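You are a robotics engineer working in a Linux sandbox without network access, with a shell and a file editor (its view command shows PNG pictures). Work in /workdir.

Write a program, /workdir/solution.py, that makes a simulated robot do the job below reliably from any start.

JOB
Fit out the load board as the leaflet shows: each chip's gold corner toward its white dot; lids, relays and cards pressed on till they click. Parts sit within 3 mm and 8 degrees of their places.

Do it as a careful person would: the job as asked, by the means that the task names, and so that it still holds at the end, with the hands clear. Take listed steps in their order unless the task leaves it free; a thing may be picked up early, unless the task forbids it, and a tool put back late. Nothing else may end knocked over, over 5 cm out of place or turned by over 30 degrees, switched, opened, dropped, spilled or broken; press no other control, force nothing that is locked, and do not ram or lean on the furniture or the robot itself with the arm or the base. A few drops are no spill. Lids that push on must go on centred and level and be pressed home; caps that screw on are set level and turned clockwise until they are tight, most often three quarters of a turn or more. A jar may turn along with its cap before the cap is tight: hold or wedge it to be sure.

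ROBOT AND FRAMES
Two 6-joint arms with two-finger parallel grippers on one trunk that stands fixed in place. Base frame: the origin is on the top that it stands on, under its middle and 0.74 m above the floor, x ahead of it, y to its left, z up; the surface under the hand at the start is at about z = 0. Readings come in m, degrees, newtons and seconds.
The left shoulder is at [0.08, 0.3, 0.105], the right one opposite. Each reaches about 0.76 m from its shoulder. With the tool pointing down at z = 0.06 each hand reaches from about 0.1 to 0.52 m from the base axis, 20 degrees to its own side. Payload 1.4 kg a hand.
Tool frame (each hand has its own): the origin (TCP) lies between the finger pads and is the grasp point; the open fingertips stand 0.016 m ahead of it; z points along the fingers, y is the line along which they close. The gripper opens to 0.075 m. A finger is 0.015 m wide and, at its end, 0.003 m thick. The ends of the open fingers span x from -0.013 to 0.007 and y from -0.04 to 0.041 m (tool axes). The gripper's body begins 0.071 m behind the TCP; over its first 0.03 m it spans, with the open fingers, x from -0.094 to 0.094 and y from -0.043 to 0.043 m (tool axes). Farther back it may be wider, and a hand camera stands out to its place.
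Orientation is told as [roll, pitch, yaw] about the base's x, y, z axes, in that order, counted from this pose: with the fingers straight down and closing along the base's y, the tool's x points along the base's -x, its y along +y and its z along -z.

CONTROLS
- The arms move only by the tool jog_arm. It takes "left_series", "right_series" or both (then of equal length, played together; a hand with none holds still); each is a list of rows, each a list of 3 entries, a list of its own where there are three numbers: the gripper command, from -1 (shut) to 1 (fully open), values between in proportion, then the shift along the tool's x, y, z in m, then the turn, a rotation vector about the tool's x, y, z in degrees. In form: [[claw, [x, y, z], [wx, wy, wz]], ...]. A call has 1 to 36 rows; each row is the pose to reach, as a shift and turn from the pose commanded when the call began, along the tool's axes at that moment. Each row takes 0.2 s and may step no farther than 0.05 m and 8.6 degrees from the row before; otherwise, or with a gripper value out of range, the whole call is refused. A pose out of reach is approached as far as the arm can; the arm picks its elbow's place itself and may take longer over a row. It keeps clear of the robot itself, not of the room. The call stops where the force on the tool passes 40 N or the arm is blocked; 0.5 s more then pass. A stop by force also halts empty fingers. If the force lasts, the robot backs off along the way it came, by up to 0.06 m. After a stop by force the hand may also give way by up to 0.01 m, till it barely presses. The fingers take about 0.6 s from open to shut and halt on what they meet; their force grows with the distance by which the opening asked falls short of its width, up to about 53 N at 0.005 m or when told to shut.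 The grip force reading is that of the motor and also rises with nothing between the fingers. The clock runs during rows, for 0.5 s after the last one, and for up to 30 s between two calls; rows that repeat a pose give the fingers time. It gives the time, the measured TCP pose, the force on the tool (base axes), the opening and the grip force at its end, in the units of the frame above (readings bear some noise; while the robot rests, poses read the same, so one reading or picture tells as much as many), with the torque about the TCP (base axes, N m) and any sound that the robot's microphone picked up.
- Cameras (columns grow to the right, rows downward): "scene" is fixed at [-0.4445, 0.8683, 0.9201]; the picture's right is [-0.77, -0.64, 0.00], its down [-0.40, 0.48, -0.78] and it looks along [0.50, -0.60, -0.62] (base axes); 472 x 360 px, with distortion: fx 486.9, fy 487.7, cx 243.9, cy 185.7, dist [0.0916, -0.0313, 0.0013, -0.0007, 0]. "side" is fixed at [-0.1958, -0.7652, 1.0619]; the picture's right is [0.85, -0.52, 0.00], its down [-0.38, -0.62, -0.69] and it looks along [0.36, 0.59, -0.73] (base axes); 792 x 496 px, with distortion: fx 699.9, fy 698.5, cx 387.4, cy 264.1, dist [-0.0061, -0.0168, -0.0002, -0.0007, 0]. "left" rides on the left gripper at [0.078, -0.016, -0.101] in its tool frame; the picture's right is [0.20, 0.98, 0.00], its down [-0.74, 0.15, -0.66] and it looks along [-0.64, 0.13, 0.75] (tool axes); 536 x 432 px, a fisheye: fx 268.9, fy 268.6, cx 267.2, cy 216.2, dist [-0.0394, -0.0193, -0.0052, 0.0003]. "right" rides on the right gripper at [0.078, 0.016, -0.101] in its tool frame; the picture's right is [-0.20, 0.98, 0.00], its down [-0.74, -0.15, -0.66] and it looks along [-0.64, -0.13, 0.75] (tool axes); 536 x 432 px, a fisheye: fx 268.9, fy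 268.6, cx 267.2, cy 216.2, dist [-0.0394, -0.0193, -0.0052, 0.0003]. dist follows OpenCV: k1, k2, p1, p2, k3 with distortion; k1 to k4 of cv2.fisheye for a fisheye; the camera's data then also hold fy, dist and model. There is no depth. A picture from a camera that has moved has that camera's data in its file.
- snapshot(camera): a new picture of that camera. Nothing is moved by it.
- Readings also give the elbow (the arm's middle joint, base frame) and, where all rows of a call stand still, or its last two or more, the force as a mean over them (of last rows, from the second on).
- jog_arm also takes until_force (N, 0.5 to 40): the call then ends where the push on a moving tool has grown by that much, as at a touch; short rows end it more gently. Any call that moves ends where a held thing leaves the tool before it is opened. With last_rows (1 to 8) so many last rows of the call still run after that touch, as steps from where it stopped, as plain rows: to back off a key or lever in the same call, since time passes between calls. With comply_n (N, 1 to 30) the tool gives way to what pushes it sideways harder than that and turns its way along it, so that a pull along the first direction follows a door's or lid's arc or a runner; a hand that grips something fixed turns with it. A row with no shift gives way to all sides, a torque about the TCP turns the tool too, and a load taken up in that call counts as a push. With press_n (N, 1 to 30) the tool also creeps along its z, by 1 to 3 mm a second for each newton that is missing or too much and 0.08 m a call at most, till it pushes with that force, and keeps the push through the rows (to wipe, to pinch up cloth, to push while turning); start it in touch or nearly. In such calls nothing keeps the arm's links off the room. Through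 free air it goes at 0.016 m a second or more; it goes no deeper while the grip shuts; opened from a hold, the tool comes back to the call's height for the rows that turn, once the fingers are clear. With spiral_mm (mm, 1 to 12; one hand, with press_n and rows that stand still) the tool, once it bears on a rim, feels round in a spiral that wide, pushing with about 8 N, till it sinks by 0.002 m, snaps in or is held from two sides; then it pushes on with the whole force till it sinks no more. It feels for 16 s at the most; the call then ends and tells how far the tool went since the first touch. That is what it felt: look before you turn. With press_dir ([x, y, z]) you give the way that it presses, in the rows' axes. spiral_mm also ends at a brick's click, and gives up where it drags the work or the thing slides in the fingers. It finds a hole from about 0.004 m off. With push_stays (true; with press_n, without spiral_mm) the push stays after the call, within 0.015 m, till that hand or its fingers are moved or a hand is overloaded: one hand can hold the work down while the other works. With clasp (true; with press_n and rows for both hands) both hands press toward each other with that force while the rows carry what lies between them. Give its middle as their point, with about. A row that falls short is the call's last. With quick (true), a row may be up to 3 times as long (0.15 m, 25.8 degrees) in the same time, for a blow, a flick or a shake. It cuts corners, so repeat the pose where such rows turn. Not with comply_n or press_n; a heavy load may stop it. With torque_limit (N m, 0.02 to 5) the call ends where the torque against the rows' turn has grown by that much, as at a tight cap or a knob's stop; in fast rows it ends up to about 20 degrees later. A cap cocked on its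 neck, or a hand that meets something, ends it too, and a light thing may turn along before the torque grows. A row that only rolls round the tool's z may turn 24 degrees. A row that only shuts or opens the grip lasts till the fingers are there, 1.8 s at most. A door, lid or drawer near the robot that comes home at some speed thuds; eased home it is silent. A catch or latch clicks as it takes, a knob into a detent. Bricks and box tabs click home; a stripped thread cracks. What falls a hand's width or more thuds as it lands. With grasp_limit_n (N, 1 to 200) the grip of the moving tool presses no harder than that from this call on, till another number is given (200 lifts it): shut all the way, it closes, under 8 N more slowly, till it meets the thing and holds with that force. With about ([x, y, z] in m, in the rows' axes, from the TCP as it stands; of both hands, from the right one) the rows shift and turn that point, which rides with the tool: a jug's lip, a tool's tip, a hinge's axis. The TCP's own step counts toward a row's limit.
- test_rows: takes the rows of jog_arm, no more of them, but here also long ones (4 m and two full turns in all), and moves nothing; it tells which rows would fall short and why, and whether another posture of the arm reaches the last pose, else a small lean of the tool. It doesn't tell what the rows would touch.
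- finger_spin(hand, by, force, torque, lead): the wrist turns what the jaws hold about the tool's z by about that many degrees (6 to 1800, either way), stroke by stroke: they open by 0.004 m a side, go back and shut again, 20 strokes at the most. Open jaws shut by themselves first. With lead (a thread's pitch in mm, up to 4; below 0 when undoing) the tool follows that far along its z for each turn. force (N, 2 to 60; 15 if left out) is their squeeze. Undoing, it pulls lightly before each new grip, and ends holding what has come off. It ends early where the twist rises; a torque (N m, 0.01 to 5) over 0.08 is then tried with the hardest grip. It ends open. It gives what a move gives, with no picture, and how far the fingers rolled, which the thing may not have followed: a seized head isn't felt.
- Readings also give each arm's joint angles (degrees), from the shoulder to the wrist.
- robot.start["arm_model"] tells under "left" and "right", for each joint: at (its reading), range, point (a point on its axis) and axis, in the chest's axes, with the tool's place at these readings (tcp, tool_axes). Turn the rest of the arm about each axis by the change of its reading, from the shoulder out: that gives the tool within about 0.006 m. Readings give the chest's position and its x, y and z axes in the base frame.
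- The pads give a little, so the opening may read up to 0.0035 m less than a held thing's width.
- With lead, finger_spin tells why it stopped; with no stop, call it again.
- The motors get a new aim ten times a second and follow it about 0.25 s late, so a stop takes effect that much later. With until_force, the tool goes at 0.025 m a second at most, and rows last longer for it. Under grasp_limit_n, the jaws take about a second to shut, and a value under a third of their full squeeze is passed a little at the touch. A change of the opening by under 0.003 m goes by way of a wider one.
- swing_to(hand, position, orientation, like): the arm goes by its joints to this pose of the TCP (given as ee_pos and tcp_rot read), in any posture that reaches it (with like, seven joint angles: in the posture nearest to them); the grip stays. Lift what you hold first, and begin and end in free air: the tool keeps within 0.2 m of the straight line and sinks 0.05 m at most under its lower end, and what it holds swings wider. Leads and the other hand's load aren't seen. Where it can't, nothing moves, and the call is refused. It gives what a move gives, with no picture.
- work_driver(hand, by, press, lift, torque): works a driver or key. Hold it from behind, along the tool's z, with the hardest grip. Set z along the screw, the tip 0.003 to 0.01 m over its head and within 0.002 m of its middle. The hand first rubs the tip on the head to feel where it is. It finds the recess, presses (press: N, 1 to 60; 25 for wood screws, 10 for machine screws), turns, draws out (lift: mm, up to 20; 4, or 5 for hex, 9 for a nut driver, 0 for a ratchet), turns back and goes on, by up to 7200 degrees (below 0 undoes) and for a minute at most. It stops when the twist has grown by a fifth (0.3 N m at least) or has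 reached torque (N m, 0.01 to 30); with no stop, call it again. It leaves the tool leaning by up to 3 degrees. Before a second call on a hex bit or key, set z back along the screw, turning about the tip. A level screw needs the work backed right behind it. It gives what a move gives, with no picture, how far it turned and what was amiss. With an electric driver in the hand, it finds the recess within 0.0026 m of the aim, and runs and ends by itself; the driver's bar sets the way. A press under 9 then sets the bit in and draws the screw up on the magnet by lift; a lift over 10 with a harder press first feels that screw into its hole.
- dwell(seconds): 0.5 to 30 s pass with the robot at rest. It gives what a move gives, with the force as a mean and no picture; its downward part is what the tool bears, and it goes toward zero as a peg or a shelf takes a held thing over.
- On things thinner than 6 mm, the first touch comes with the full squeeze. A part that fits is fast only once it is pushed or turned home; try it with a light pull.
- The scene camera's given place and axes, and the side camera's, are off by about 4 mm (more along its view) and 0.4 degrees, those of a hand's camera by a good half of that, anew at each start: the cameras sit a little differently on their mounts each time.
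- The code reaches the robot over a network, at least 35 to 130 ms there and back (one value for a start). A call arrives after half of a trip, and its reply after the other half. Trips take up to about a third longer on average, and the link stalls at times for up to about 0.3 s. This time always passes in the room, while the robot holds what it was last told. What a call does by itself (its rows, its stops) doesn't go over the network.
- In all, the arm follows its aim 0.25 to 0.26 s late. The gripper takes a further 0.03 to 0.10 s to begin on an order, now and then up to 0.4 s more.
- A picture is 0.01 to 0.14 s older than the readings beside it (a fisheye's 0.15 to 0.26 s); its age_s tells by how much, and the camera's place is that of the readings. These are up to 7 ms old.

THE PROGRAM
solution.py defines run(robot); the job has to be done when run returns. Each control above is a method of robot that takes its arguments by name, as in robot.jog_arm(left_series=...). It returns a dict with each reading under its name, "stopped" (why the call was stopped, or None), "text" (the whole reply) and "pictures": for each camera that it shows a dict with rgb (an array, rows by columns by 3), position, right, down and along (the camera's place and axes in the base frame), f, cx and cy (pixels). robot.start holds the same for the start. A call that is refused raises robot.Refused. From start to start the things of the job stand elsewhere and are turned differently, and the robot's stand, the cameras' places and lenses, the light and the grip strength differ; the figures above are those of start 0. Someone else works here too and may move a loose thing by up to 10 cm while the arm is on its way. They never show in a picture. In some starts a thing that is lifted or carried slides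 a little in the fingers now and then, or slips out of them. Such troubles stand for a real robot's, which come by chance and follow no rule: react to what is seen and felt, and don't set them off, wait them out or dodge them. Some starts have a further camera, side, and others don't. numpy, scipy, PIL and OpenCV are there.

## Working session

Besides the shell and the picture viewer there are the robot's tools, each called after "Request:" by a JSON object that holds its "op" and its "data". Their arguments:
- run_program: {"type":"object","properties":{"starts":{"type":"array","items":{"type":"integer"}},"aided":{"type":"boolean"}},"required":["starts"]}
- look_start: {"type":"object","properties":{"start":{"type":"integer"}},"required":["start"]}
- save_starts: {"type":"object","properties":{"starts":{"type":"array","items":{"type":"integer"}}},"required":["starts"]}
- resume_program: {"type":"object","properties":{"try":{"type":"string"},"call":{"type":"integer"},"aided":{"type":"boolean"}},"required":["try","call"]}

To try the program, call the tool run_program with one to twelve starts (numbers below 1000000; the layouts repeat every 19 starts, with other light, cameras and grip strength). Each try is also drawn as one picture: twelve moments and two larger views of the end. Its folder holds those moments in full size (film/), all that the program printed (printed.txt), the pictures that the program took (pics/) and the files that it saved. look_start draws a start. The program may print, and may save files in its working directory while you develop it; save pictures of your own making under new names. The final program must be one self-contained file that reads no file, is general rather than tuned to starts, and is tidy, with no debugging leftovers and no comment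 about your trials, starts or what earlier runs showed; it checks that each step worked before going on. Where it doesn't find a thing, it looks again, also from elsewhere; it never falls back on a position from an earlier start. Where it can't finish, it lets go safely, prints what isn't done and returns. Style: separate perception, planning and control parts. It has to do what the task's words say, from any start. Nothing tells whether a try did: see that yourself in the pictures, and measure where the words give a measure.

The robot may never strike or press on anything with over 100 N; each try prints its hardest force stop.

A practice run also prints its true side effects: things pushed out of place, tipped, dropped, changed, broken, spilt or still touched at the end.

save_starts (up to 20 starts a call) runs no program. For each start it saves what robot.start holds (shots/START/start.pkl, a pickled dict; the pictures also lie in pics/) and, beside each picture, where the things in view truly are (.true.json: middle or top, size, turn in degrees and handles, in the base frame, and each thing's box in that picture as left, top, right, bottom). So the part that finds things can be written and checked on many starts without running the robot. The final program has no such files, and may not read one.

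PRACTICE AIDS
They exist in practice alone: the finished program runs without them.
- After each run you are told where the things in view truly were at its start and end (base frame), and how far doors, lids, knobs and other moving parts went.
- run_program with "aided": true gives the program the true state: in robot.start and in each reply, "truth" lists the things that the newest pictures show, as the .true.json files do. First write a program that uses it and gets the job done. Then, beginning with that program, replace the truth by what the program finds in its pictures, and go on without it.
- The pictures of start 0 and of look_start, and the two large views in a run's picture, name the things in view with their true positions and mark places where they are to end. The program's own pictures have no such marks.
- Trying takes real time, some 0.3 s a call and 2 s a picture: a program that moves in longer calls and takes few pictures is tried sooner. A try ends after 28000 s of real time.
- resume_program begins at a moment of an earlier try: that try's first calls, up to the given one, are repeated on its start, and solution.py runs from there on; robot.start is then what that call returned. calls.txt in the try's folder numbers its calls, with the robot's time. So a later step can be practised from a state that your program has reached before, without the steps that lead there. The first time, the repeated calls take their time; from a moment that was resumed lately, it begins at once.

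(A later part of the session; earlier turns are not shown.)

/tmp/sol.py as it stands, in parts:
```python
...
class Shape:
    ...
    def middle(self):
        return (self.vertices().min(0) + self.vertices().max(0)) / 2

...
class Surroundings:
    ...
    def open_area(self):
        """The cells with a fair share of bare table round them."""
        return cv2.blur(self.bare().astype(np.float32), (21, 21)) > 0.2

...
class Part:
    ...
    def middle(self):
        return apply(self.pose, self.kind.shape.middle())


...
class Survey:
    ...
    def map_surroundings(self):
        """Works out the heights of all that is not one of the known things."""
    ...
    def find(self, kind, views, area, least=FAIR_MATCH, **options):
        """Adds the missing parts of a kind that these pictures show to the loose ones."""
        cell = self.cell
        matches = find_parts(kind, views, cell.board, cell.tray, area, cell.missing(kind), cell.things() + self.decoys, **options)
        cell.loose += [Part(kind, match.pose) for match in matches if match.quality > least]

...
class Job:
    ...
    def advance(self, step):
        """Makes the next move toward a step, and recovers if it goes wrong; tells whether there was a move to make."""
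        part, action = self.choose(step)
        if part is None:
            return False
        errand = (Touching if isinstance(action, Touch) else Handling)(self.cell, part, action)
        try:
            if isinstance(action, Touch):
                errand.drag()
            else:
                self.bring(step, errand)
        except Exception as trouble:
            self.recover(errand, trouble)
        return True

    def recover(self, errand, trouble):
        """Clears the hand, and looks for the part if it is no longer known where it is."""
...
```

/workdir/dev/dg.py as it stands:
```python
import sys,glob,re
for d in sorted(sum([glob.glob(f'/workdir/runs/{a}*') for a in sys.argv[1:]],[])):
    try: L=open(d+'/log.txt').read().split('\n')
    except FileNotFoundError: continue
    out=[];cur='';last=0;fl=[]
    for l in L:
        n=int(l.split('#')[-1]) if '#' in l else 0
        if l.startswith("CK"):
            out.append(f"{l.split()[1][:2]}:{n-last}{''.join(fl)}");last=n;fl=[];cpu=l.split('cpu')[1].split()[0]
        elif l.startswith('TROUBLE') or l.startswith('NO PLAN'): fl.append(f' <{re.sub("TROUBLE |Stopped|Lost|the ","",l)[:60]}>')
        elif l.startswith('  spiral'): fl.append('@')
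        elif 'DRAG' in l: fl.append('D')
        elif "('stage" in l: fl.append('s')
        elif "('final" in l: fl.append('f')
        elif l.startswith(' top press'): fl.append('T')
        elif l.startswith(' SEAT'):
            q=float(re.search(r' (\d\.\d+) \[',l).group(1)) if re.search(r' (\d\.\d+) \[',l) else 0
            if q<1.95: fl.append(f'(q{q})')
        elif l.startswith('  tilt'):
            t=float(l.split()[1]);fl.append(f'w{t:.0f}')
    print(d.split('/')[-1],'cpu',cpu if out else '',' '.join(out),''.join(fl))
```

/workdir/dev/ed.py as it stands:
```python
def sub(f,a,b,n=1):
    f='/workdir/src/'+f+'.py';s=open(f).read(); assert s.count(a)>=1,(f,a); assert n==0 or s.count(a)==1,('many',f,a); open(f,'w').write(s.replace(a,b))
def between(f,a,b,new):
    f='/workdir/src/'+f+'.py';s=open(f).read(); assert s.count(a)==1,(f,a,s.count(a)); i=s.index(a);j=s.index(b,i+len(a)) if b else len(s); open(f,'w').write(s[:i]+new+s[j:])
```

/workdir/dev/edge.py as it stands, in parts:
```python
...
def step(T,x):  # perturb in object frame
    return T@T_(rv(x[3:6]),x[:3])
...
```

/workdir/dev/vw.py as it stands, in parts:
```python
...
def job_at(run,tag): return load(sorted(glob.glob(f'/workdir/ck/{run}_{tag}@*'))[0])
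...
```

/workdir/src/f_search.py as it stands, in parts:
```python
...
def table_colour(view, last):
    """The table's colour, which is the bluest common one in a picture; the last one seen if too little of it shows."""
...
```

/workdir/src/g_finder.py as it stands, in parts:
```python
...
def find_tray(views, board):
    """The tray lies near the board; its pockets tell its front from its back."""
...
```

```bash
cd /workdir/dev; cat > /tmp/a.py <<'E'
from vw import *
builtins.log=lambda *a:print(*a)
job=job_at('038_start104','survey');cell=job.cell;sv=job.survey
last={h:None for h in SIDES}
for v in sv.views: last[v.hand]=v.table_colour=table_colour(v,last[v.hand])
cell.loose=[];sv.traces=[]
tray=find_tray(sv.views,cell.board);print(tray.quality);cell.tray=tray.pose
sv.map_surroundings()
for kind in KINDS: sv.find(kind,sv.views,cell.surroundings.open_area())
print([(p.kind.name,p.middle.round().tolist()) for p in cell.loose])
E
PYTHONPATH=.:$PYTHONPATH python /tmp/a.py; cat build.py; cat devsol.sh
```

```text
2.299551466157308
[('contact block', [423.0, 322.0, 9.0]), ('contact block', [84.0, 529.0, 9.0]), ('chip nest', [112.0, 421.0, 8.0]), ('chip nest', [421.0, 486.0, 7.0]), ('chip', [300.0, -59.0, 25.0]), ('chip', [300.0, -108.0, 24.0]), ('socket lid', [436.0, 212.0, 6.0]), ('socket lid', [264.0, 474.0, 6.0]), ('heat sink', [133.0, 39.0, 16.0]), ('heat sink', [33.0, -84.0, 15.0]), ('orange relay', [403.0, -191.0, 8.0]), ('orange relay', [398.0, 42.0, 15.0]), ('orange relay', [412.0, 92.0, 14.0]), ('white relay', [432.0, 28.0, 15.0]), ('red card', [145.0, -54.0, 5.0]), ('yellow card', [519.0, -80.0, 3.0])]
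import glob,re,ast,sys,collections
out=''
for f in sorted(glob.glob('/workdir/src/*.py')):
    L=[l for l in open(f).read().split('\n') if not l.rstrip().endswith('#D') and not re.match(r'from [a-z]_\w+ import \*',l)]
    out+='\n'.join(L).strip('\n')+'\n\n\n'
out=out.rstrip('\n')+'\n'
tree=ast.parse(out)
names=collections.Counter(re.findall(r'[A-Za-z_]\w*',out))
defs=[n.name for n in ast.walk(tree) if isinstance(n,(ast.FunctionDef,ast.ClassDef))]+[n.id for n in ast.walk(tree) if isinstance(n,ast.Name) and isinstance(n.ctx,ast.Store)]+[n.attr for n in ast.walk(tree) if isinstance(n,ast.Attribute) and isinstance(n.ctx,ast.Store)]
print('used once:',sorted({d for d in defs if names[d]==1}))
import builtins
known=set(defs)|set(dir(builtins))|{a.arg for n in ast.walk(tree) if isinstance(n,ast.arguments) for a in n.args+n.kwonlyargs+[x for x in (n.vararg,n.kwarg) if x]}|{a.asname or a.name for n in ast.walk(tree) if isinstance(n,(ast.Import,ast.ImportFrom)) for a in n.names}|{n.name for n in ast.walk(tree) if isinstance(n,ast.ExceptHandler)}
print('unknown:',{n.id for n in ast.walk(tree) if isinstance(n,ast.Name) and n.id not in known})
print('lines',out.count('\n'),'long',[i+1 for i,l in enumerate(out.split('\n')) if len(l)>130])
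open(sys.argv[1] if len(sys.argv)>1 else '/workdir/solution.py','w').write(out)
cat > /workdir/solution.py <<'F'
import sys;sys.path[:0]=['/workdir/dev']
from harness import dev_run
def run(robot): dev_run(robot)
F
```

```bash
cd /workdir/dev; cat > /tmp/e.py <<'E'
from ed import *
sub('n_job','''            self.recover(errand, trouble)
        return True''','''            print(f"{step.name}: {trouble}; trying anew")
            self.recover(errand, trouble)
        return True''')
E
PYTHONPATH=.:$PYTHONPATH python /tmp/e.py; python build.py /tmp/sol.py; sh devsol.sh; cat /workdir/solution.py; df -h /workdir | tail -1; du -sh /workdir/ck /workdir/runs
```

```text
used once: []
unknown: set()
lines 2981 long []
import sys;sys.path[:0]=['/workdir/dev']
from harness import dev_run
def run(robot): dev_run(robot)
/dev/vda        252G  9.1G   73G  12% /
3.8G	/workdir/ck
2.2G	/workdir/runs
```

Request:
{"op": "run_program", "data": {"starts": [115,116,117,120,121,123,125,126,127,128,130,132], "aided": true}}

```text
start 115: the program ran to its end; ended at 826 s after 453 calls; force stops 0; side effects: none; picture: runs/039_start115/film.png
truly, at the start (base frame, m): contact block middle [0.285, 0.311, 0.009], turned 99.0 degrees; chip nest middle [0.142, 0.125, 0.007], turned -151.0 degrees; set-up chip middle [0.297, -0.258, 0.025], turned -90.0 degrees; heat sink middle [0.392, -0.121, 0.014], turned -3.0 degrees; contact block middle [0.187, 0.321, 0.009], turned 45.0 degrees; chip nest middle [0.39, 0.371, 0.007], turned 82.0 degrees; set-up chip middle [0.297, -0.306, 0.025], turned 0.0 degrees; heat sink middle [0.161, -0.345, 0.014], turned 141.0 degrees; socket lid middle [0.412, 0.022, 0.005], turned -71.0 degrees; socket lid middle [0.305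, 0.207, 0.005], turned 162.0 degrees; orange relay middle [0.538, -0.315, 0.015], turned 60.0 degrees; white relay middle [0.181, -0.27, 0.015], turned -87.0 degrees; orange relay middle [0.089, -0.112, 0.015], turned -18.0 degrees; orange relay middle [0.262, -0.403, 0.015], turned 134.0 degrees; red plug-in card middle [0.352, -0.412, 0.004], turned -17.0 degrees; yellow plug-in card middle [0.149, -0.114, 0.004], turned 75.0 degrees
truly, at the end (base frame, m): contact block middle [0.264, 0.019, 0.022], turned 90.0 degrees; chip nest middle [0.264, 0.019, 0.03], turned -90.0 degrees; set-up chip middle [0.264, 0.019, 0.033], turned -90.0 degrees; heat sink middle [0.264, -0.069, 0.049], turned -3.0 degrees; contact block middle [0.264, -0.069, 0.022], turned -90.0 degrees; chip nest middle [0.264, -0.069, 0.03], turned 90.0 degrees; set-up chip middle [0.264, -0.07, 0.033], turned -90.0 degrees; heat sink middle [0.264, 0.02, 0.049], turned 171.0 degrees; socket lid middle [0.264, -0.069, 0.041], turned -90.0 degrees; socket lid middle [0.264, 0.019, 0.041], turned 90.0 degrees; orange relay middle [0.33, -0.082, 0.03], turned 90.0 degrees; white relay middle [0.33, -0.006, 0.029], turned -90.0 degrees; orange relay middle [0.33, 0.032, 0.029], turned 90.0 degrees; orange relay middle [0.33, -0.044, 0.029], turned 90.0 degrees; red plug-in card middle [0.29, 0.083, 0.039], turned -90.0 degrees; yellow plug-in card middle [0.29, -0.133, 0.04], turned 90.0 degrees
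The board is fitted out.

start 116: the program ran to its end; ended at 815 s after 458 calls; force stops 0; side effects: none; picture: runs/039_start116/film.png
truly, at the start (base frame, m): contact block middle [0.376, 0.215, 0.009], turned 88.0 degrees; chip nest middle [0.286, 0.107, 0.007], turned -81.0 degrees; set-up chip middle [0.297, -0.358, 0.025], turned -90.0 degrees; heat sink middle [0.408, -0.216, 0.014], turned 46.0 degrees; contact block middle [0.112, 0.086, 0.009], turned -172.0 degrees; chip nest middle [0.09, 0.16, 0.007], turned -1.0 degrees; set-up chip middle [0.297, -0.406, 0.025], turned 0.0 degrees; heat sink middle [0.144, -0.279, 0.014], turned 103.0 degrees; socket lid middle [0.363, 0.111, 0.005], turned 107.0 degrees; socket lid middle [0.455, 0.195, 0.005], turned 34.0 degrees; orange relay middle [0.195, -0.469, 0.015], turned 56.0 degrees; white relay middle [0.427, -0.112, 0.015], turned -79.0 degrees; orange relay middle [0.085, -0.091, 0.015], turned 113.0 degrees; orange relay middle [0.175, -0.211, 0.015], turned 3.0 degrees; red plug-in card middle [0.547, -0.48, 0.004], turned 72.0 degrees; yellow plug-in card middle [0.422, -0.016, 0.004], turned 85.0 degrees
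truly, at the end (base frame, m): contact block middle [0.264, -0.169, 0.022], turned 90.0 degrees; chip nest middle [0.264, -0.081, 0.03], turned -90.0 degrees; set-up chip middle [0.264, -0.081, 0.033], turned -91.0 degrees; heat sink middle [0.264, -0.081, 0.049], turned 45.0 degrees; contact block middle [0.264, -0.081, 0.022], turned 90.0 degrees; chip nest middle [0.264, -0.169, 0.03], turned -90.0 degrees; set-up chip middle [0.264, -0.169, 0.033], turned -90.0 degrees; heat sink middle [0.263, -0.169, 0.049], turned 102.0 degrees; socket lid middle [0.264, -0.081, 0.041], turned 90.0 degrees; socket lid middle [0.264, -0.169, 0.041], turned -90.0 degrees; orange relay middle [0.33, -0.144, 0.029], turned 90.0 degrees; white relay middle [0.33, -0.106, 0.029], turned -90.0 degrees; orange relay middle [0.33, -0.182, 0.029], turned 90.0 degrees; orange relay middle [0.33, -0.068, 0.029], turned -90.0 degrees; red plug-in card middle [0.29, -0.016, 0.039], turned 90.0 degrees; yellow plug-in card middle [0.29, -0.234, 0.039], turned -90.0 degrees
The board is fitted out.

start 117: the program ran to its end; ended at 808 s after 441 calls; force stops 0; side effects: none; picture: runs/039_start117/film.png
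truly, at the start (base frame, m): contact block middle [0.192, 0.487, 0.009], turned -69.0 degrees; chip nest middle [0.416, 0.241, 0.007], turned 147.0 degrees; set-up chip middle [0.297, -0.058, 0.025], turned -90.0 degrees; heat sink middle [0.097, -0.078, 0.014], turned 127.0 degrees; contact block middle [0.431, 0.43, 0.009], turned -41.0 degrees; chip nest middle [0.379, 0.523, 0.007], turned -56.0 degrees; set-up chip middle [0.297, -0.106, 0.025], turned 0.0 degrees; heat sink middle [0.09, 0.008, 0.014], turned 147.0 degrees; socket lid middle [0.416, 0.087, 0.005], turned -59.0 degrees; socket lid middle [0.341, 0.423, 0.005], turned -45.0 degrees; orange relay middle [0.169, 0.103, 0.015], turned -71.0 degrees; white relay middle [0.077, 0.111, 0.015], turned 155.0 degrees; orange relay middle [0.448, 0.025, 0.015], turned -13.0 degrees; orange relay middle [0.22, -0.196, 0.015], turned -171.0 degrees; red plug-in card middle [0.489, -0.104, 0.004], turned -50.0 degrees; yellow plug-in card middle [0.499, -0.235, 0.004], turned -137.0 degrees
truly, at the end (base frame, m): contact block middle [0.264, 0.219, 0.022], turned -90.0 degrees; chip nest middle [0.264, 0.131, 0.03], turned -90.0 degrees; set-up chip middle [0.264, 0.22, 0.033], turned -90.0 degrees; heat sink middle [0.264, 0.219, 0.049], turned 126.0 degrees; contact block middle [0.264, 0.131, 0.022], turned -90.0 degrees; chip nest middle [0.264, 0.219, 0.03], turned -90.0 degrees; set-up chip middle [0.264, 0.132, 0.033], turned -90.0 degrees; heat sink middle [0.263, 0.131, 0.049], turned 147.0 degrees; socket lid middle [0.264, 0.131, 0.041], turned 90.0 degrees; socket lid middle [0.264, 0.219, 0.041], turned -90.0 degrees; orange relay middle [0.33, 0.232, 0.029], turned -90.0 degrees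; white relay middle [0.33, 0.194, 0.03], turned -90.0 degrees; orange relay middle [0.33, 0.118, 0.029], turned -90.0 degrees; orange relay middle [0.33, 0.156, 0.029], turned -91.0 degrees; red plug-in card middle [0.29, 0.283, 0.039], turned -90.0 degrees; yellow plug-in card middle [0.29, 0.067, 0.039], turned -90.0 degrees
The board is fitted out.

start 120: the program ran to its end; ended at 886 s after 498 calls; force stops 0; side effects: none; picture: runs/039_start120/film.png
truly, at the start (base frame, m): contact block middle [0.406, 0.23, 0.009], turned -176.0 degrees; chip nest middle [0.163, 0.339, 0.007], turned 125.0 degrees; set-up chip middle [0.297, -0.058, 0.025], turned -90.0 degrees; heat sink middle [0.114, -0.104, 0.014], turned -53.0 degrees; contact block middle [0.172, 0.499, 0.009], turned -177.0 degrees; chip nest middle [0.43, 0.317, 0.007], turned 16.0 degrees; set-up chip middle [0.297, -0.106, 0.025], turned 0.0 degrees; heat sink middle [0.179, -0.1, 0.014], turned -47.0 degrees; socket lid middle [0.261, 0.455, 0.005], turned 120.0 degrees; socket lid middle [0.257, 0.565, 0.005], turned 163.0 degrees; orange relay middle [0.274, -0.207, 0.015], turned 109.0 degrees; white relay middle [0.175, 0.206, 0.015], turned 108.0 degrees; orange relay middle [0.168, 0.133, 0.015], turned -172.0 degrees; orange relay middle [0.57, -0.004, 0.015], turned 139.0 degrees; red plug-in card middle [0.445, 0.143, 0.004], turned -93.0 degrees; yellow plug-in card middle [0.427, -0.095, 0.011], turned -176.0 degrees
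truly, at the end (base frame, m): contact block middle [0.264, 0.219, 0.022], turned 90.0 degrees; chip nest middle [0.264, 0.131, 0.03], turned -90.0 degrees; set-up chip middle [0.264, 0.22, 0.033], turned -90.0 degrees; heat sink middle [0.264, 0.219, 0.049], turned -54.0 degrees; contact block middle [0.264, 0.131, 0.022], turned 90.0 degrees; chip nest middle [0.264, 0.219, 0.03], turned -90.0 degrees; set-up chip middle [0.264, 0.131, 0.033], turned -90.0 degrees; heat sink middle [0.264, 0.131, 0.049], turned -18.0 degrees; socket lid middle [0.264, 0.131, 0.041], turned 90.0 degrees; socket lid middle [0.264, 0.219, 0.041], turned 90.0 degrees; orange relay middle [0.33, 0.156, 0.029], turned -90.0 degrees; white relay middle [0.33, 0.194, 0.029], turned 90.0 degrees; orange relay middle [0.33, 0.232, 0.029], turned -90.0 degrees; orange relay middle [0.33, 0.118, 0.029], turned 90.0 degrees; red plug-in card middle [0.29, 0.283, 0.039], turned -90.0 degrees; yellow plug-in card middle [0.29, 0.067, 0.039], turned -90.0 degrees
orange relay in K4: the fingers met something; trying anew
orange relay in K4: the orange relay is not where it was seen; trying anew
The board is fitted out.

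start 121: the program ran to its end; ended at 1191 s after 563 calls; force stops 0; side effects: none; picture: runs/039_start121/film.png
truly, at the start (base frame, m): contact block middle [0.444, 0.154, 0.009], turned 101.0 degrees; chip nest middle [0.259, 0.327, 0.007], turned -64.0 degrees; set-up chip middle [0.301, -0.143, 0.025], turned -91.0 degrees; heat sink middle [0.459, -0.188, 0.014], turned -79.0 degrees; contact block middle [0.334, 0.444, 0.009], turned -28.0 degrees; chip nest middle [0.173, 0.332, 0.007], turned 100.0 degrees; set-up chip middle [0.301, -0.191, 0.025], turned -1.0 degrees; heat sink middle [0.348, -0.105, 0.018], turned 13.0 degrees; socket lid middle [0.38, 0.363, 0.005], turned 141.0 degrees; socket lid middle [0.496, 0.336, 0.005], turned -73.0 degrees; orange relay middle [0.181, -0.073, 0.015], turned -60.0 degrees; white relay middle [0.138, -0.123, 0.015], turned -116.0 degrees; orange relay middle [0.431, 0.011, 0.015], turned -96.0 degrees; orange relay middle [0.347, -0.289, 0.015], turned 119.0 degrees; red plug-in card middle [0.113, 0.006, 0.004], turned 0.0 degrees; yellow plug-in card middle [0.414, -0.057, 0.011], turned -90.0 degrees
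truly, at the end (base frame, m): contact block middle [0.264, 0.031, 0.022], turned 90.0 degrees; chip nest middle [0.264, 0.119, 0.03], turned -90.0 degrees; set-up chip middle [0.264, 0.118, 0.033], turned -90.0 degrees; heat sink middle [0.264, 0.031, 0.049], turned -49.0 degrees; contact block middle [0.264, 0.119, 0.022], turned -90.0 degrees; chip nest middle [0.264, 0.031, 0.03], turned -90.0 degrees; set-up chip middle [0.265, 0.031, 0.033], turned -90.0 degrees; heat sink middle [0.264, 0.119, 0.049], turned 43.0 degrees; socket lid middle [0.264, 0.119, 0.041], turned 90.0 degrees; socket lid middle [0.264, 0.031, 0.041], turned -90.0 degrees; orange relay middle [0.33, 0.132, 0.029], turned -90.0 degrees; white relay middle [0.33, 0.094, 0.03], turned -89.0 degrees; orange relay middle [0.33, 0.018, 0.029], turned 90.0 degrees; orange relay middle [0.33, 0.056, 0.029], turned 90.0 degrees; red plug-in card middle [0.29, 0.183, 0.039], turned -90.0 degrees; yellow plug-in card middle [0.29, -0.033, 0.039], turned -90.0 degrees
orange relay in K4: the orange relay slipped out of the fingers; trying anew
The board is fitted out.

start 123: the program ran to its end; ended at 1030 s after 543 calls; force stops 0; side effects: none; picture: runs/039_start123/film.png
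truly, at the start (base frame, m): contact block middle [0.421, 0.323, 0.009], turned 132.0 degrees; chip nest middle [0.109, 0.422, 0.007], turned -93.0 degrees; set-up chip middle [0.297, -0.058, 0.025], turned -90.0 degrees; heat sink middle [0.13, 0.04, 0.014], turned 93.0 degrees; contact block middle [0.081, 0.531, 0.009], turned 59.0 degrees; chip nest middle [0.419, 0.488, 0.007], turned 156.0 degrees; set-up chip middle [0.297, -0.106, 0.025], turned 0.0 degrees; heat sink middle [0.031, -0.082, 0.014], turned 100.0 degrees; socket lid middle [0.26, 0.476, 0.005], turned 56.0 degrees; socket lid middle [0.434, 0.213, 0.005], turned -103.0 degrees; orange relay middle [0.395, 0.043, 0.015], turned 92.0 degrees; white relay middle [0.43, 0.029, 0.015], turned 67.0 degrees; orange relay middle [0.409, 0.094, 0.015], turned -136.0 degrees; orange relay middle [0.401, -0.189, 0.008], turned 156.0 degrees; red plug-in card middle [0.142, -0.053, 0.004], turned 63.0 degrees; yellow plug-in card middle [0.515, -0.077, 0.004], turned -179.0 degrees
truly, at the end (base frame, m): contact block middle [0.264, 0.131, 0.022], turned 90.0 degrees; chip nest middle [0.264, 0.131, 0.03], turned -90.0 degrees; set-up chip middle [0.263, 0.219, 0.033], turned -90.0 degrees; heat sink middle [0.264, 0.219, 0.049], turned 93.0 degrees; contact block middle [0.264, 0.219, 0.022], turned -90.0 degrees; chip nest middle [0.264, 0.219, 0.03], turned 90.0 degrees; set-up chip middle [0.264, 0.131, 0.033], turned -90.0 degrees; heat sink middle [0.264, 0.131, 0.049], turned 99.0 degrees; socket lid middle [0.264, 0.219, 0.041], turned -90.0 degrees; socket lid middle [0.264, 0.131, 0.041], turned -90.0 degrees; orange relay middle [0.33, 0.156, 0.029], turned 90.0 degrees; white relay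 middle [0.33, 0.194, 0.029], turned 90.0 degrees; orange relay middle [0.33, 0.232, 0.03], turned 90.0 degrees; orange relay middle [0.33, 0.118, 0.03], turned -90.0 degrees; red plug-in card middle [0.29, 0.283, 0.039], turned -90.0 degrees; yellow plug-in card middle [0.29, 0.067, 0.039], turned -90.0 degrees
orange relay in K4: out of reach; trying anew
yellow card in J2: the yellow card is not where it was seen; trying anew
The board is fitted out.

start 125: the program ran to its end; ended at 986 s after 521 calls; force stops 0; side effects: none; picture: runs/039_start125/film.png
truly, at the start (base frame, m): contact block middle [0.094, 0.113, 0.009], turned 125.0 degrees; chip nest middle [0.237, 0.229, 0.007], turned 49.0 degrees; set-up chip middle [0.297, -0.258, 0.025], turned -90.0 degrees; heat sink middle [0.45, 0.048, 0.014], turned -96.0 degrees; contact block middle [0.45, 0.179, 0.009], turned -120.0 degrees; chip nest middle [0.337, 0.212, 0.007], turned 85.0 degrees; set-up chip middle [0.297, -0.306, 0.025], turned 0.0 degrees; heat sink middle [0.185, -0.365, 0.014], turned 157.0 degrees; socket lid middle [0.306, 0.362, 0.005], turned 161.0 degrees; socket lid middle [0.586, 0.313, 0.005], turned -107.0 degrees; orange relay middle [0.178, 0.034, 0.015], turned -18.0 degrees; white relay middle [0.036, -0.149, 0.015], turned -167.0 degrees; orange relay middle [0.443, -0.165, 0.015], turned -54.0 degrees; orange relay middle [0.554, -0.291, 0.015], turned 62.0 degrees; red plug-in card middle [0.131, -0.18, 0.004], turned 8.0 degrees; yellow plug-in card middle [0.416, -0.074, 0.004], turned -172.0 degrees
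truly, at the end (base frame, m): contact block middle [0.264, -0.069, 0.022], turned 90.0 degrees; chip nest middle [0.264, 0.019, 0.03], turned 90.0 degrees; set-up chip middle [0.264, 0.019, 0.033], turned -90.0 degrees; heat sink middle [0.264, -0.069, 0.049], turned -96.0 degrees; contact block middle [0.264, 0.019, 0.022], turned -90.0 degrees; chip nest middle [0.264, -0.069, 0.03], turned 90.0 degrees; set-up chip middle [0.265, -0.07, 0.033], turned -90.0 degrees; heat sink middle [0.264, 0.019, 0.049], turned 157.0 degrees; socket lid middle [0.264, 0.019, 0.041], turned 90.0 degrees; socket lid middle [0.264, -0.069, 0.041], turned -90.0 degrees; orange relay middle [0.33, 0.032, 0.03], turned -90.0 degrees; white relay middle [0.33, -0.006, 0.029], turned -90.0 degrees; orange relay middle [0.33, -0.044, 0.03], turned -90.0 degrees; orange relay middle [0.33, -0.082, 0.029], turned -90.0 degrees; red plug-in card middle [0.29, 0.083, 0.039], turned 90.0 degrees; yellow plug-in card middle [0.29, -0.133, 0.04], turned 90.0 degrees
contact block on site 1: the contact block is not where it was seen; trying anew
The board is fitted out.

start 126: the program ran to its end; ended at 881 s after 471 calls; force stops 0; side effects: none; picture: runs/039_start126/film.png
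truly, at the start (base frame, m): contact block middle [0.064, 0.133, 0.009], turned 110.0 degrees; chip nest middle [0.1, 0.506, 0.007], turned -102.0 degrees; set-up chip middle [0.247, -0.008, 0.025], turned -90.0 degrees; heat sink middle [0.41, 0.032, 0.014], turned 128.0 degrees; contact block middle [0.261, 0.501, 0.009], turned 100.0 degrees; chip nest middle [0.279, 0.613, 0.007], turned 163.0 degrees; set-up chip middle [0.247, -0.056, 0.025], turned 0.0 degrees; heat sink middle [0.237, -0.144, 0.014], turned 78.0 degrees; socket lid middle [0.404, 0.284, 0.005], turned -87.0 degrees; socket lid middle [0.374, 0.425, 0.005], turned -115.0 degrees; orange relay middle [0.223, 0.387, 0.015], turned 139.0 degrees; white relay middle [0.346, 0.232, 0.015], turned 32.0 degrees; orange relay middle [0.287, -0.15, 0.015], turned -90.0 degrees; orange relay middle [0.513, -0.099, 0.015], turned 80.0 degrees; red plug-in card middle [0.139, 0.003, 0.004], turned 18.0 degrees; yellow plug-in card middle [0.061, -0.135, 0.004], turned -138.0 degrees
truly, at the end (base frame, m): contact block middle [0.214, 0.181, 0.022], turned 90.0 degrees; chip nest middle [0.214, 0.269, 0.03], turned 90.0 degrees; set-up chip middle [0.214, 0.181, 0.033], turned -90.0 degrees; heat sink middle [0.214, 0.269, 0.049], turned 160.0 degrees; contact block middle [0.214, 0.269, 0.022], turned 90.0 degrees; chip nest middle [0.214, 0.181, 0.03], turned 90.0 degrees; set-up chip middle [0.214, 0.269, 0.033], turned -90.0 degrees; heat sink middle [0.214, 0.181, 0.049], turned 77.0 degrees; socket lid middle [0.214, 0.269, 0.041], turned -90.0 degrees; socket lid middle [0.214, 0.181, 0.041], turned 90.0 degrees; orange relay middle [0.28, 0.282, 0.029], turned 91.0 degrees; white relay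 middle [0.28, 0.244, 0.029], turned 90.0 degrees; orange relay middle [0.28, 0.206, 0.029], turned -90.0 degrees; orange relay middle [0.28, 0.168, 0.029], turned 90.0 degrees; red plug-in card middle [0.24, 0.332, 0.039], turned -90.0 degrees; yellow plug-in card middle [0.24, 0.117, 0.04], turned -90.0 degrees
The board is fitted out.

start 127: the program ran to its end; ended at 1100 s after 570 calls; force stops 0; side effects: none; picture: runs/039_start127/film.png
truly, at the start (base frame, m): contact block middle [0.422, -0.011, 0.009], turned 119.0 degrees; chip nest middle [0.495, 0.229, 0.007], turned 139.0 degrees; set-up chip middle [0.297, -0.308, 0.025], turned -90.0 degrees; heat sink middle [0.427, -0.116, 0.014], turned -152.0 degrees; contact block middle [0.159, 0.101, 0.009], turned 148.0 degrees; chip nest middle [0.308, 0.131, 0.007], turned 114.0 degrees; set-up chip middle [0.297, -0.356, 0.025], turned 0.0 degrees; heat sink middle [0.403, -0.487, 0.014], turned -164.0 degrees; socket lid middle [0.375, 0.348, 0.005], turned -55.0 degrees; socket lid middle [0.136, -0.128, 0.005], turned -111.0 degrees; orange relay middle [0.399, -0.197, 0.015], turned 1.0 degrees; white relay middle [0.107, -0.382, 0.015], turned 56.0 degrees; orange relay middle [0.438, -0.178, 0.015], turned 80.0 degrees; orange relay middle [0.132, -0.247, 0.015], turned 72.0 degrees; red plug-in card middle [0.467, -0.374, 0.004], turned -167.0 degrees; yellow plug-in card middle [0.293, -0.474, 0.004], turned 71.0 degrees
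truly, at the end (base frame, m): contact block middle [0.264, -0.119, 0.022], turned 90.0 degrees; chip nest middle [0.264, -0.119, 0.03], turned -90.0 degrees; set-up chip middle [0.265, -0.032, 0.033], turned -90.0 degrees; heat sink middle [0.264, -0.119, 0.049], turned -153.0 degrees; contact block middle [0.264, -0.031, 0.022], turned -90.0 degrees; chip nest middle [0.264, -0.031, 0.03], turned 90.0 degrees; set-up chip middle [0.264, -0.119, 0.033], turned -90.0 degrees; heat sink middle [0.264, -0.031, 0.049], turned -164.0 degrees; socket lid middle [0.264, -0.119, 0.041], turned -90.0 degrees; socket lid middle [0.264, -0.031, 0.041], turned 90.0 degrees; orange relay middle [0.33, -0.018, 0.029], turned -90.0 degrees; white relay middle [0.33, -0.056, 0.029], turned 90.0 degrees; orange relay middle [0.33, -0.094, 0.03], turned 90.0 degrees; orange relay middle [0.33, -0.132, 0.029], turned -90.0 degrees; red plug-in card middle [0.29, 0.033, 0.039], turned -90.0 degrees; yellow plug-in card middle [0.29, -0.183, 0.039], turned 90.0 degrees
white relay in K2: the white relay is not where it was seen; trying anew
The board is fitted out.

start 128: the program ran to its end; ended at 864 s after 473 calls; force stops 0; side effects: none; picture: runs/039_start128/film.png
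truly, at the start (base frame, m): contact block middle [0.1, 0.638, 0.009], turned -95.0 degrees; chip nest middle [0.497, 0.683, 0.007], turned -75.0 degrees; set-up chip middle [0.297, 0.142, 0.025], turned -90.0 degrees; heat sink middle [0.46, 0.077, 0.014], turned -174.0 degrees; contact block middle [0.22, 0.663, 0.009], turned -161.0 degrees; chip nest middle [0.159, 0.498, 0.007], turned -95.0 degrees; set-up chip middle [0.297, 0.094, 0.025], turned 0.0 degrees; heat sink middle [0.102, 0.075, 0.014], turned -21.0 degrees; socket lid middle [0.293, 0.649, 0.005], turned 96.0 degrees; socket lid middle [0.334, 0.814, 0.005], turned 76.0 degrees; orange relay middle [0.46, 0.392, 0.015], turned 13.0 degrees; white relay middle [0.404, 0.384, 0.015], turned -39.0 degrees; orange relay middle [0.371, 0.55, 0.015], turned -2.0 degrees; orange relay middle [0.132, 0.193, 0.015], turned 39.0 degrees; red plug-in card middle [0.206, 0.207, 0.011], turned -59.0 degrees; yellow plug-in card middle [0.439, -0.023, 0.004], turned -171.0 degrees
truly, at the end (base frame, m): contact block middle [0.264, 0.419, 0.022], turned -90.0 degrees; chip nest middle [0.264, 0.331, 0.03], turned -90.0 degrees; set-up chip middle [0.264, 0.419, 0.033], turned -90.0 degrees; heat sink middle [0.264, 0.331, 0.049], turned -174.0 degrees; contact block middle [0.264, 0.331, 0.022], turned 90.0 degrees; chip nest middle [0.264, 0.419, 0.03], turned 90.0 degrees; set-up chip middle [0.263, 0.332, 0.033], turned -90.0 degrees; heat sink middle [0.264, 0.419, 0.049], turned -21.0 degrees; socket lid middle [0.264, 0.419, 0.041], turned 90.0 degrees; socket lid middle [0.264, 0.331, 0.041], turned 90.0 degrees; orange relay middle [0.33, 0.356, 0.029], turned -90.0 degrees; white relay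 middle [0.33, 0.394, 0.029], turned -90.0 degrees; orange relay middle [0.33, 0.432, 0.029], turned -90.0 degrees; orange relay middle [0.33, 0.318, 0.029], turned -90.0 degrees; red plug-in card middle [0.29, 0.483, 0.04], turned 90.0 degrees; yellow plug-in card middle [0.29, 0.267, 0.04], turned -90.0 degrees
red card in J1: the red card is not where it was seen; trying anew
The board is fitted out.

start 130: the program ran to its end; ended at 739 s after 437 calls; force stops 0; side effects: none; picture: runs/039_start130/film.png
truly, at the start (base frame, m): contact block middle [0.115, 0.622, 0.009], turned 81.0 degrees; chip nest middle [0.191, 0.73, 0.007], turned -20.0 degrees; set-up chip middle [0.297, 0.142, 0.025], turned -90.0 degrees; heat sink middle [0.095, 0.024, 0.014], turned 78.0 degrees; contact block middle [0.41, 0.683, 0.009], turned 168.0 degrees; chip nest middle [0.442, 0.783, 0.007], turned 171.0 degrees; set-up chip middle [0.297, 0.094, 0.025], turned 0.0 degrees; heat sink middle [0.463, 0.014, 0.014], turned -7.0 degrees; socket lid middle [0.4, 0.579, 0.005], turned 109.0 degrees; socket lid middle [0.301, 0.575, 0.005], turned -50.0 degrees; orange relay middle [0.441, 0.29, 0.015], turned -98.0 degrees; white relay middle [0.462, 0.161, 0.015], turned 157.0 degrees; orange relay middle [0.158, 0.153, 0.015], turned -105.0 degrees; orange relay middle [0.164, 0.241, 0.015], turned 131.0 degrees; red plug-in card middle [0.39, 0.078, 0.028], turned 0.0 degrees; yellow plug-in card middle [0.386, 0.469, 0.004], turned 177.0 degrees
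truly, at the end (base frame, m): contact block middle [0.264, 0.419, 0.022], turned 90.0 degrees; chip nest middle [0.264, 0.419, 0.03], turned -90.0 degrees; set-up chip middle [0.263, 0.419, 0.033], turned -90.0 degrees; heat sink middle [0.264, 0.419, 0.049], turned 79.0 degrees; contact block middle [0.264, 0.331, 0.022], turned 90.0 degrees; chip nest middle [0.264, 0.331, 0.03], turned 90.0 degrees; set-up chip middle [0.264, 0.332, 0.033], turned -90.0 degrees; heat sink middle [0.264, 0.331, 0.049], turned -6.0 degrees; socket lid middle [0.264, 0.331, 0.041], turned 90.0 degrees; socket lid middle [0.264, 0.419, 0.041], turned -90.0 degrees; orange relay middle [0.33, 0.356, 0.03], turned 90.0 degrees; white relay middle [0.33, 0.394, 0.029], turned -90.0 degrees; orange relay middle [0.33, 0.432, 0.029], turned -90.0 degrees; orange relay middle [0.33, 0.318, 0.029], turned 90.0 degrees; red plug-in card middle [0.29, 0.483, 0.04], turned 90.0 degrees; yellow plug-in card middle [0.29, 0.267, 0.039], turned -90.0 degrees
The board is fitted out.

start 132: the program ran to its end; ended at 880 s after 478 calls; force stops 0; side effects: none; picture: runs/039_start132/film.png
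truly, at the start (base frame, m): contact block middle [0.375, 0.221, 0.009], turned -13.0 degrees; chip nest middle [0.275, 0.196, 0.007], turned -158.0 degrees; set-up chip middle [0.297, -0.258, 0.025], turned -90.0 degrees; heat sink middle [0.438, -0.062, 0.014], turned 131.0 degrees; contact block middle [0.136, 0.037, 0.009], turned 72.0 degrees; chip nest middle [0.169, 0.275, 0.007], turned 113.0 degrees; set-up chip middle [0.297, -0.306, 0.025], turned 0.0 degrees; heat sink middle [0.2, -0.388, 0.014], turned -98.0 degrees; socket lid middle [0.356, 0.326, 0.005], turned 169.0 degrees; socket lid middle [0.418, 0.137, 0.005], turned -141.0 degrees; orange relay middle [0.113, -0.088, 0.015], turned -141.0 degrees; white relay middle [0.179, -0.182, 0.015], turned 25.0 degrees; orange relay middle [0.389, -0.025, 0.015], turned 67.0 degrees; orange relay middle [0.528, -0.304, 0.015], turned -50.0 degrees; red plug-in card middle [0.49, -0.381, 0.004], turned 162.0 degrees; yellow plug-in card middle [0.282, -0.382, 0.012], turned 62.0 degrees
truly, at the end (base frame, m): contact block middle [0.264, 0.019, 0.022], turned -90.0 degrees; chip nest middle [0.264, 0.019, 0.03], turned -90.0 degrees; set-up chip middle [0.264, 0.018, 0.033], turned -90.0 degrees; heat sink middle [0.264, -0.069, 0.049], turned 130.0 degrees; contact block middle [0.264, -0.069, 0.022], turned 90.0 degrees; chip nest middle [0.264, -0.069, 0.03], turned 90.0 degrees; set-up chip middle [0.264, -0.069, 0.033], turned -90.0 degrees; heat sink middle [0.264, 0.019, 0.049], turned -99.0 degrees; socket lid middle [0.264, 0.019, 0.041], turned 90.0 degrees; socket lid middle [0.264, -0.069, 0.041], turned 90.0 degrees; orange relay middle [0.33, 0.032, 0.03], turned -90.0 degrees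; white relay middle [0.33, -0.006, 0.029], turned -90.0 degrees; orange relay middle [0.33, -0.044, 0.029], turned 90.0 degrees; orange relay middle [0.33, -0.082, 0.029], turned 90.0 degrees; red plug-in card middle [0.29, 0.083, 0.039], turned -90.0 degrees; yellow plug-in card middle [0.29, -0.133, 0.04], turned 90.0 degrees
The board is fitted out.
```

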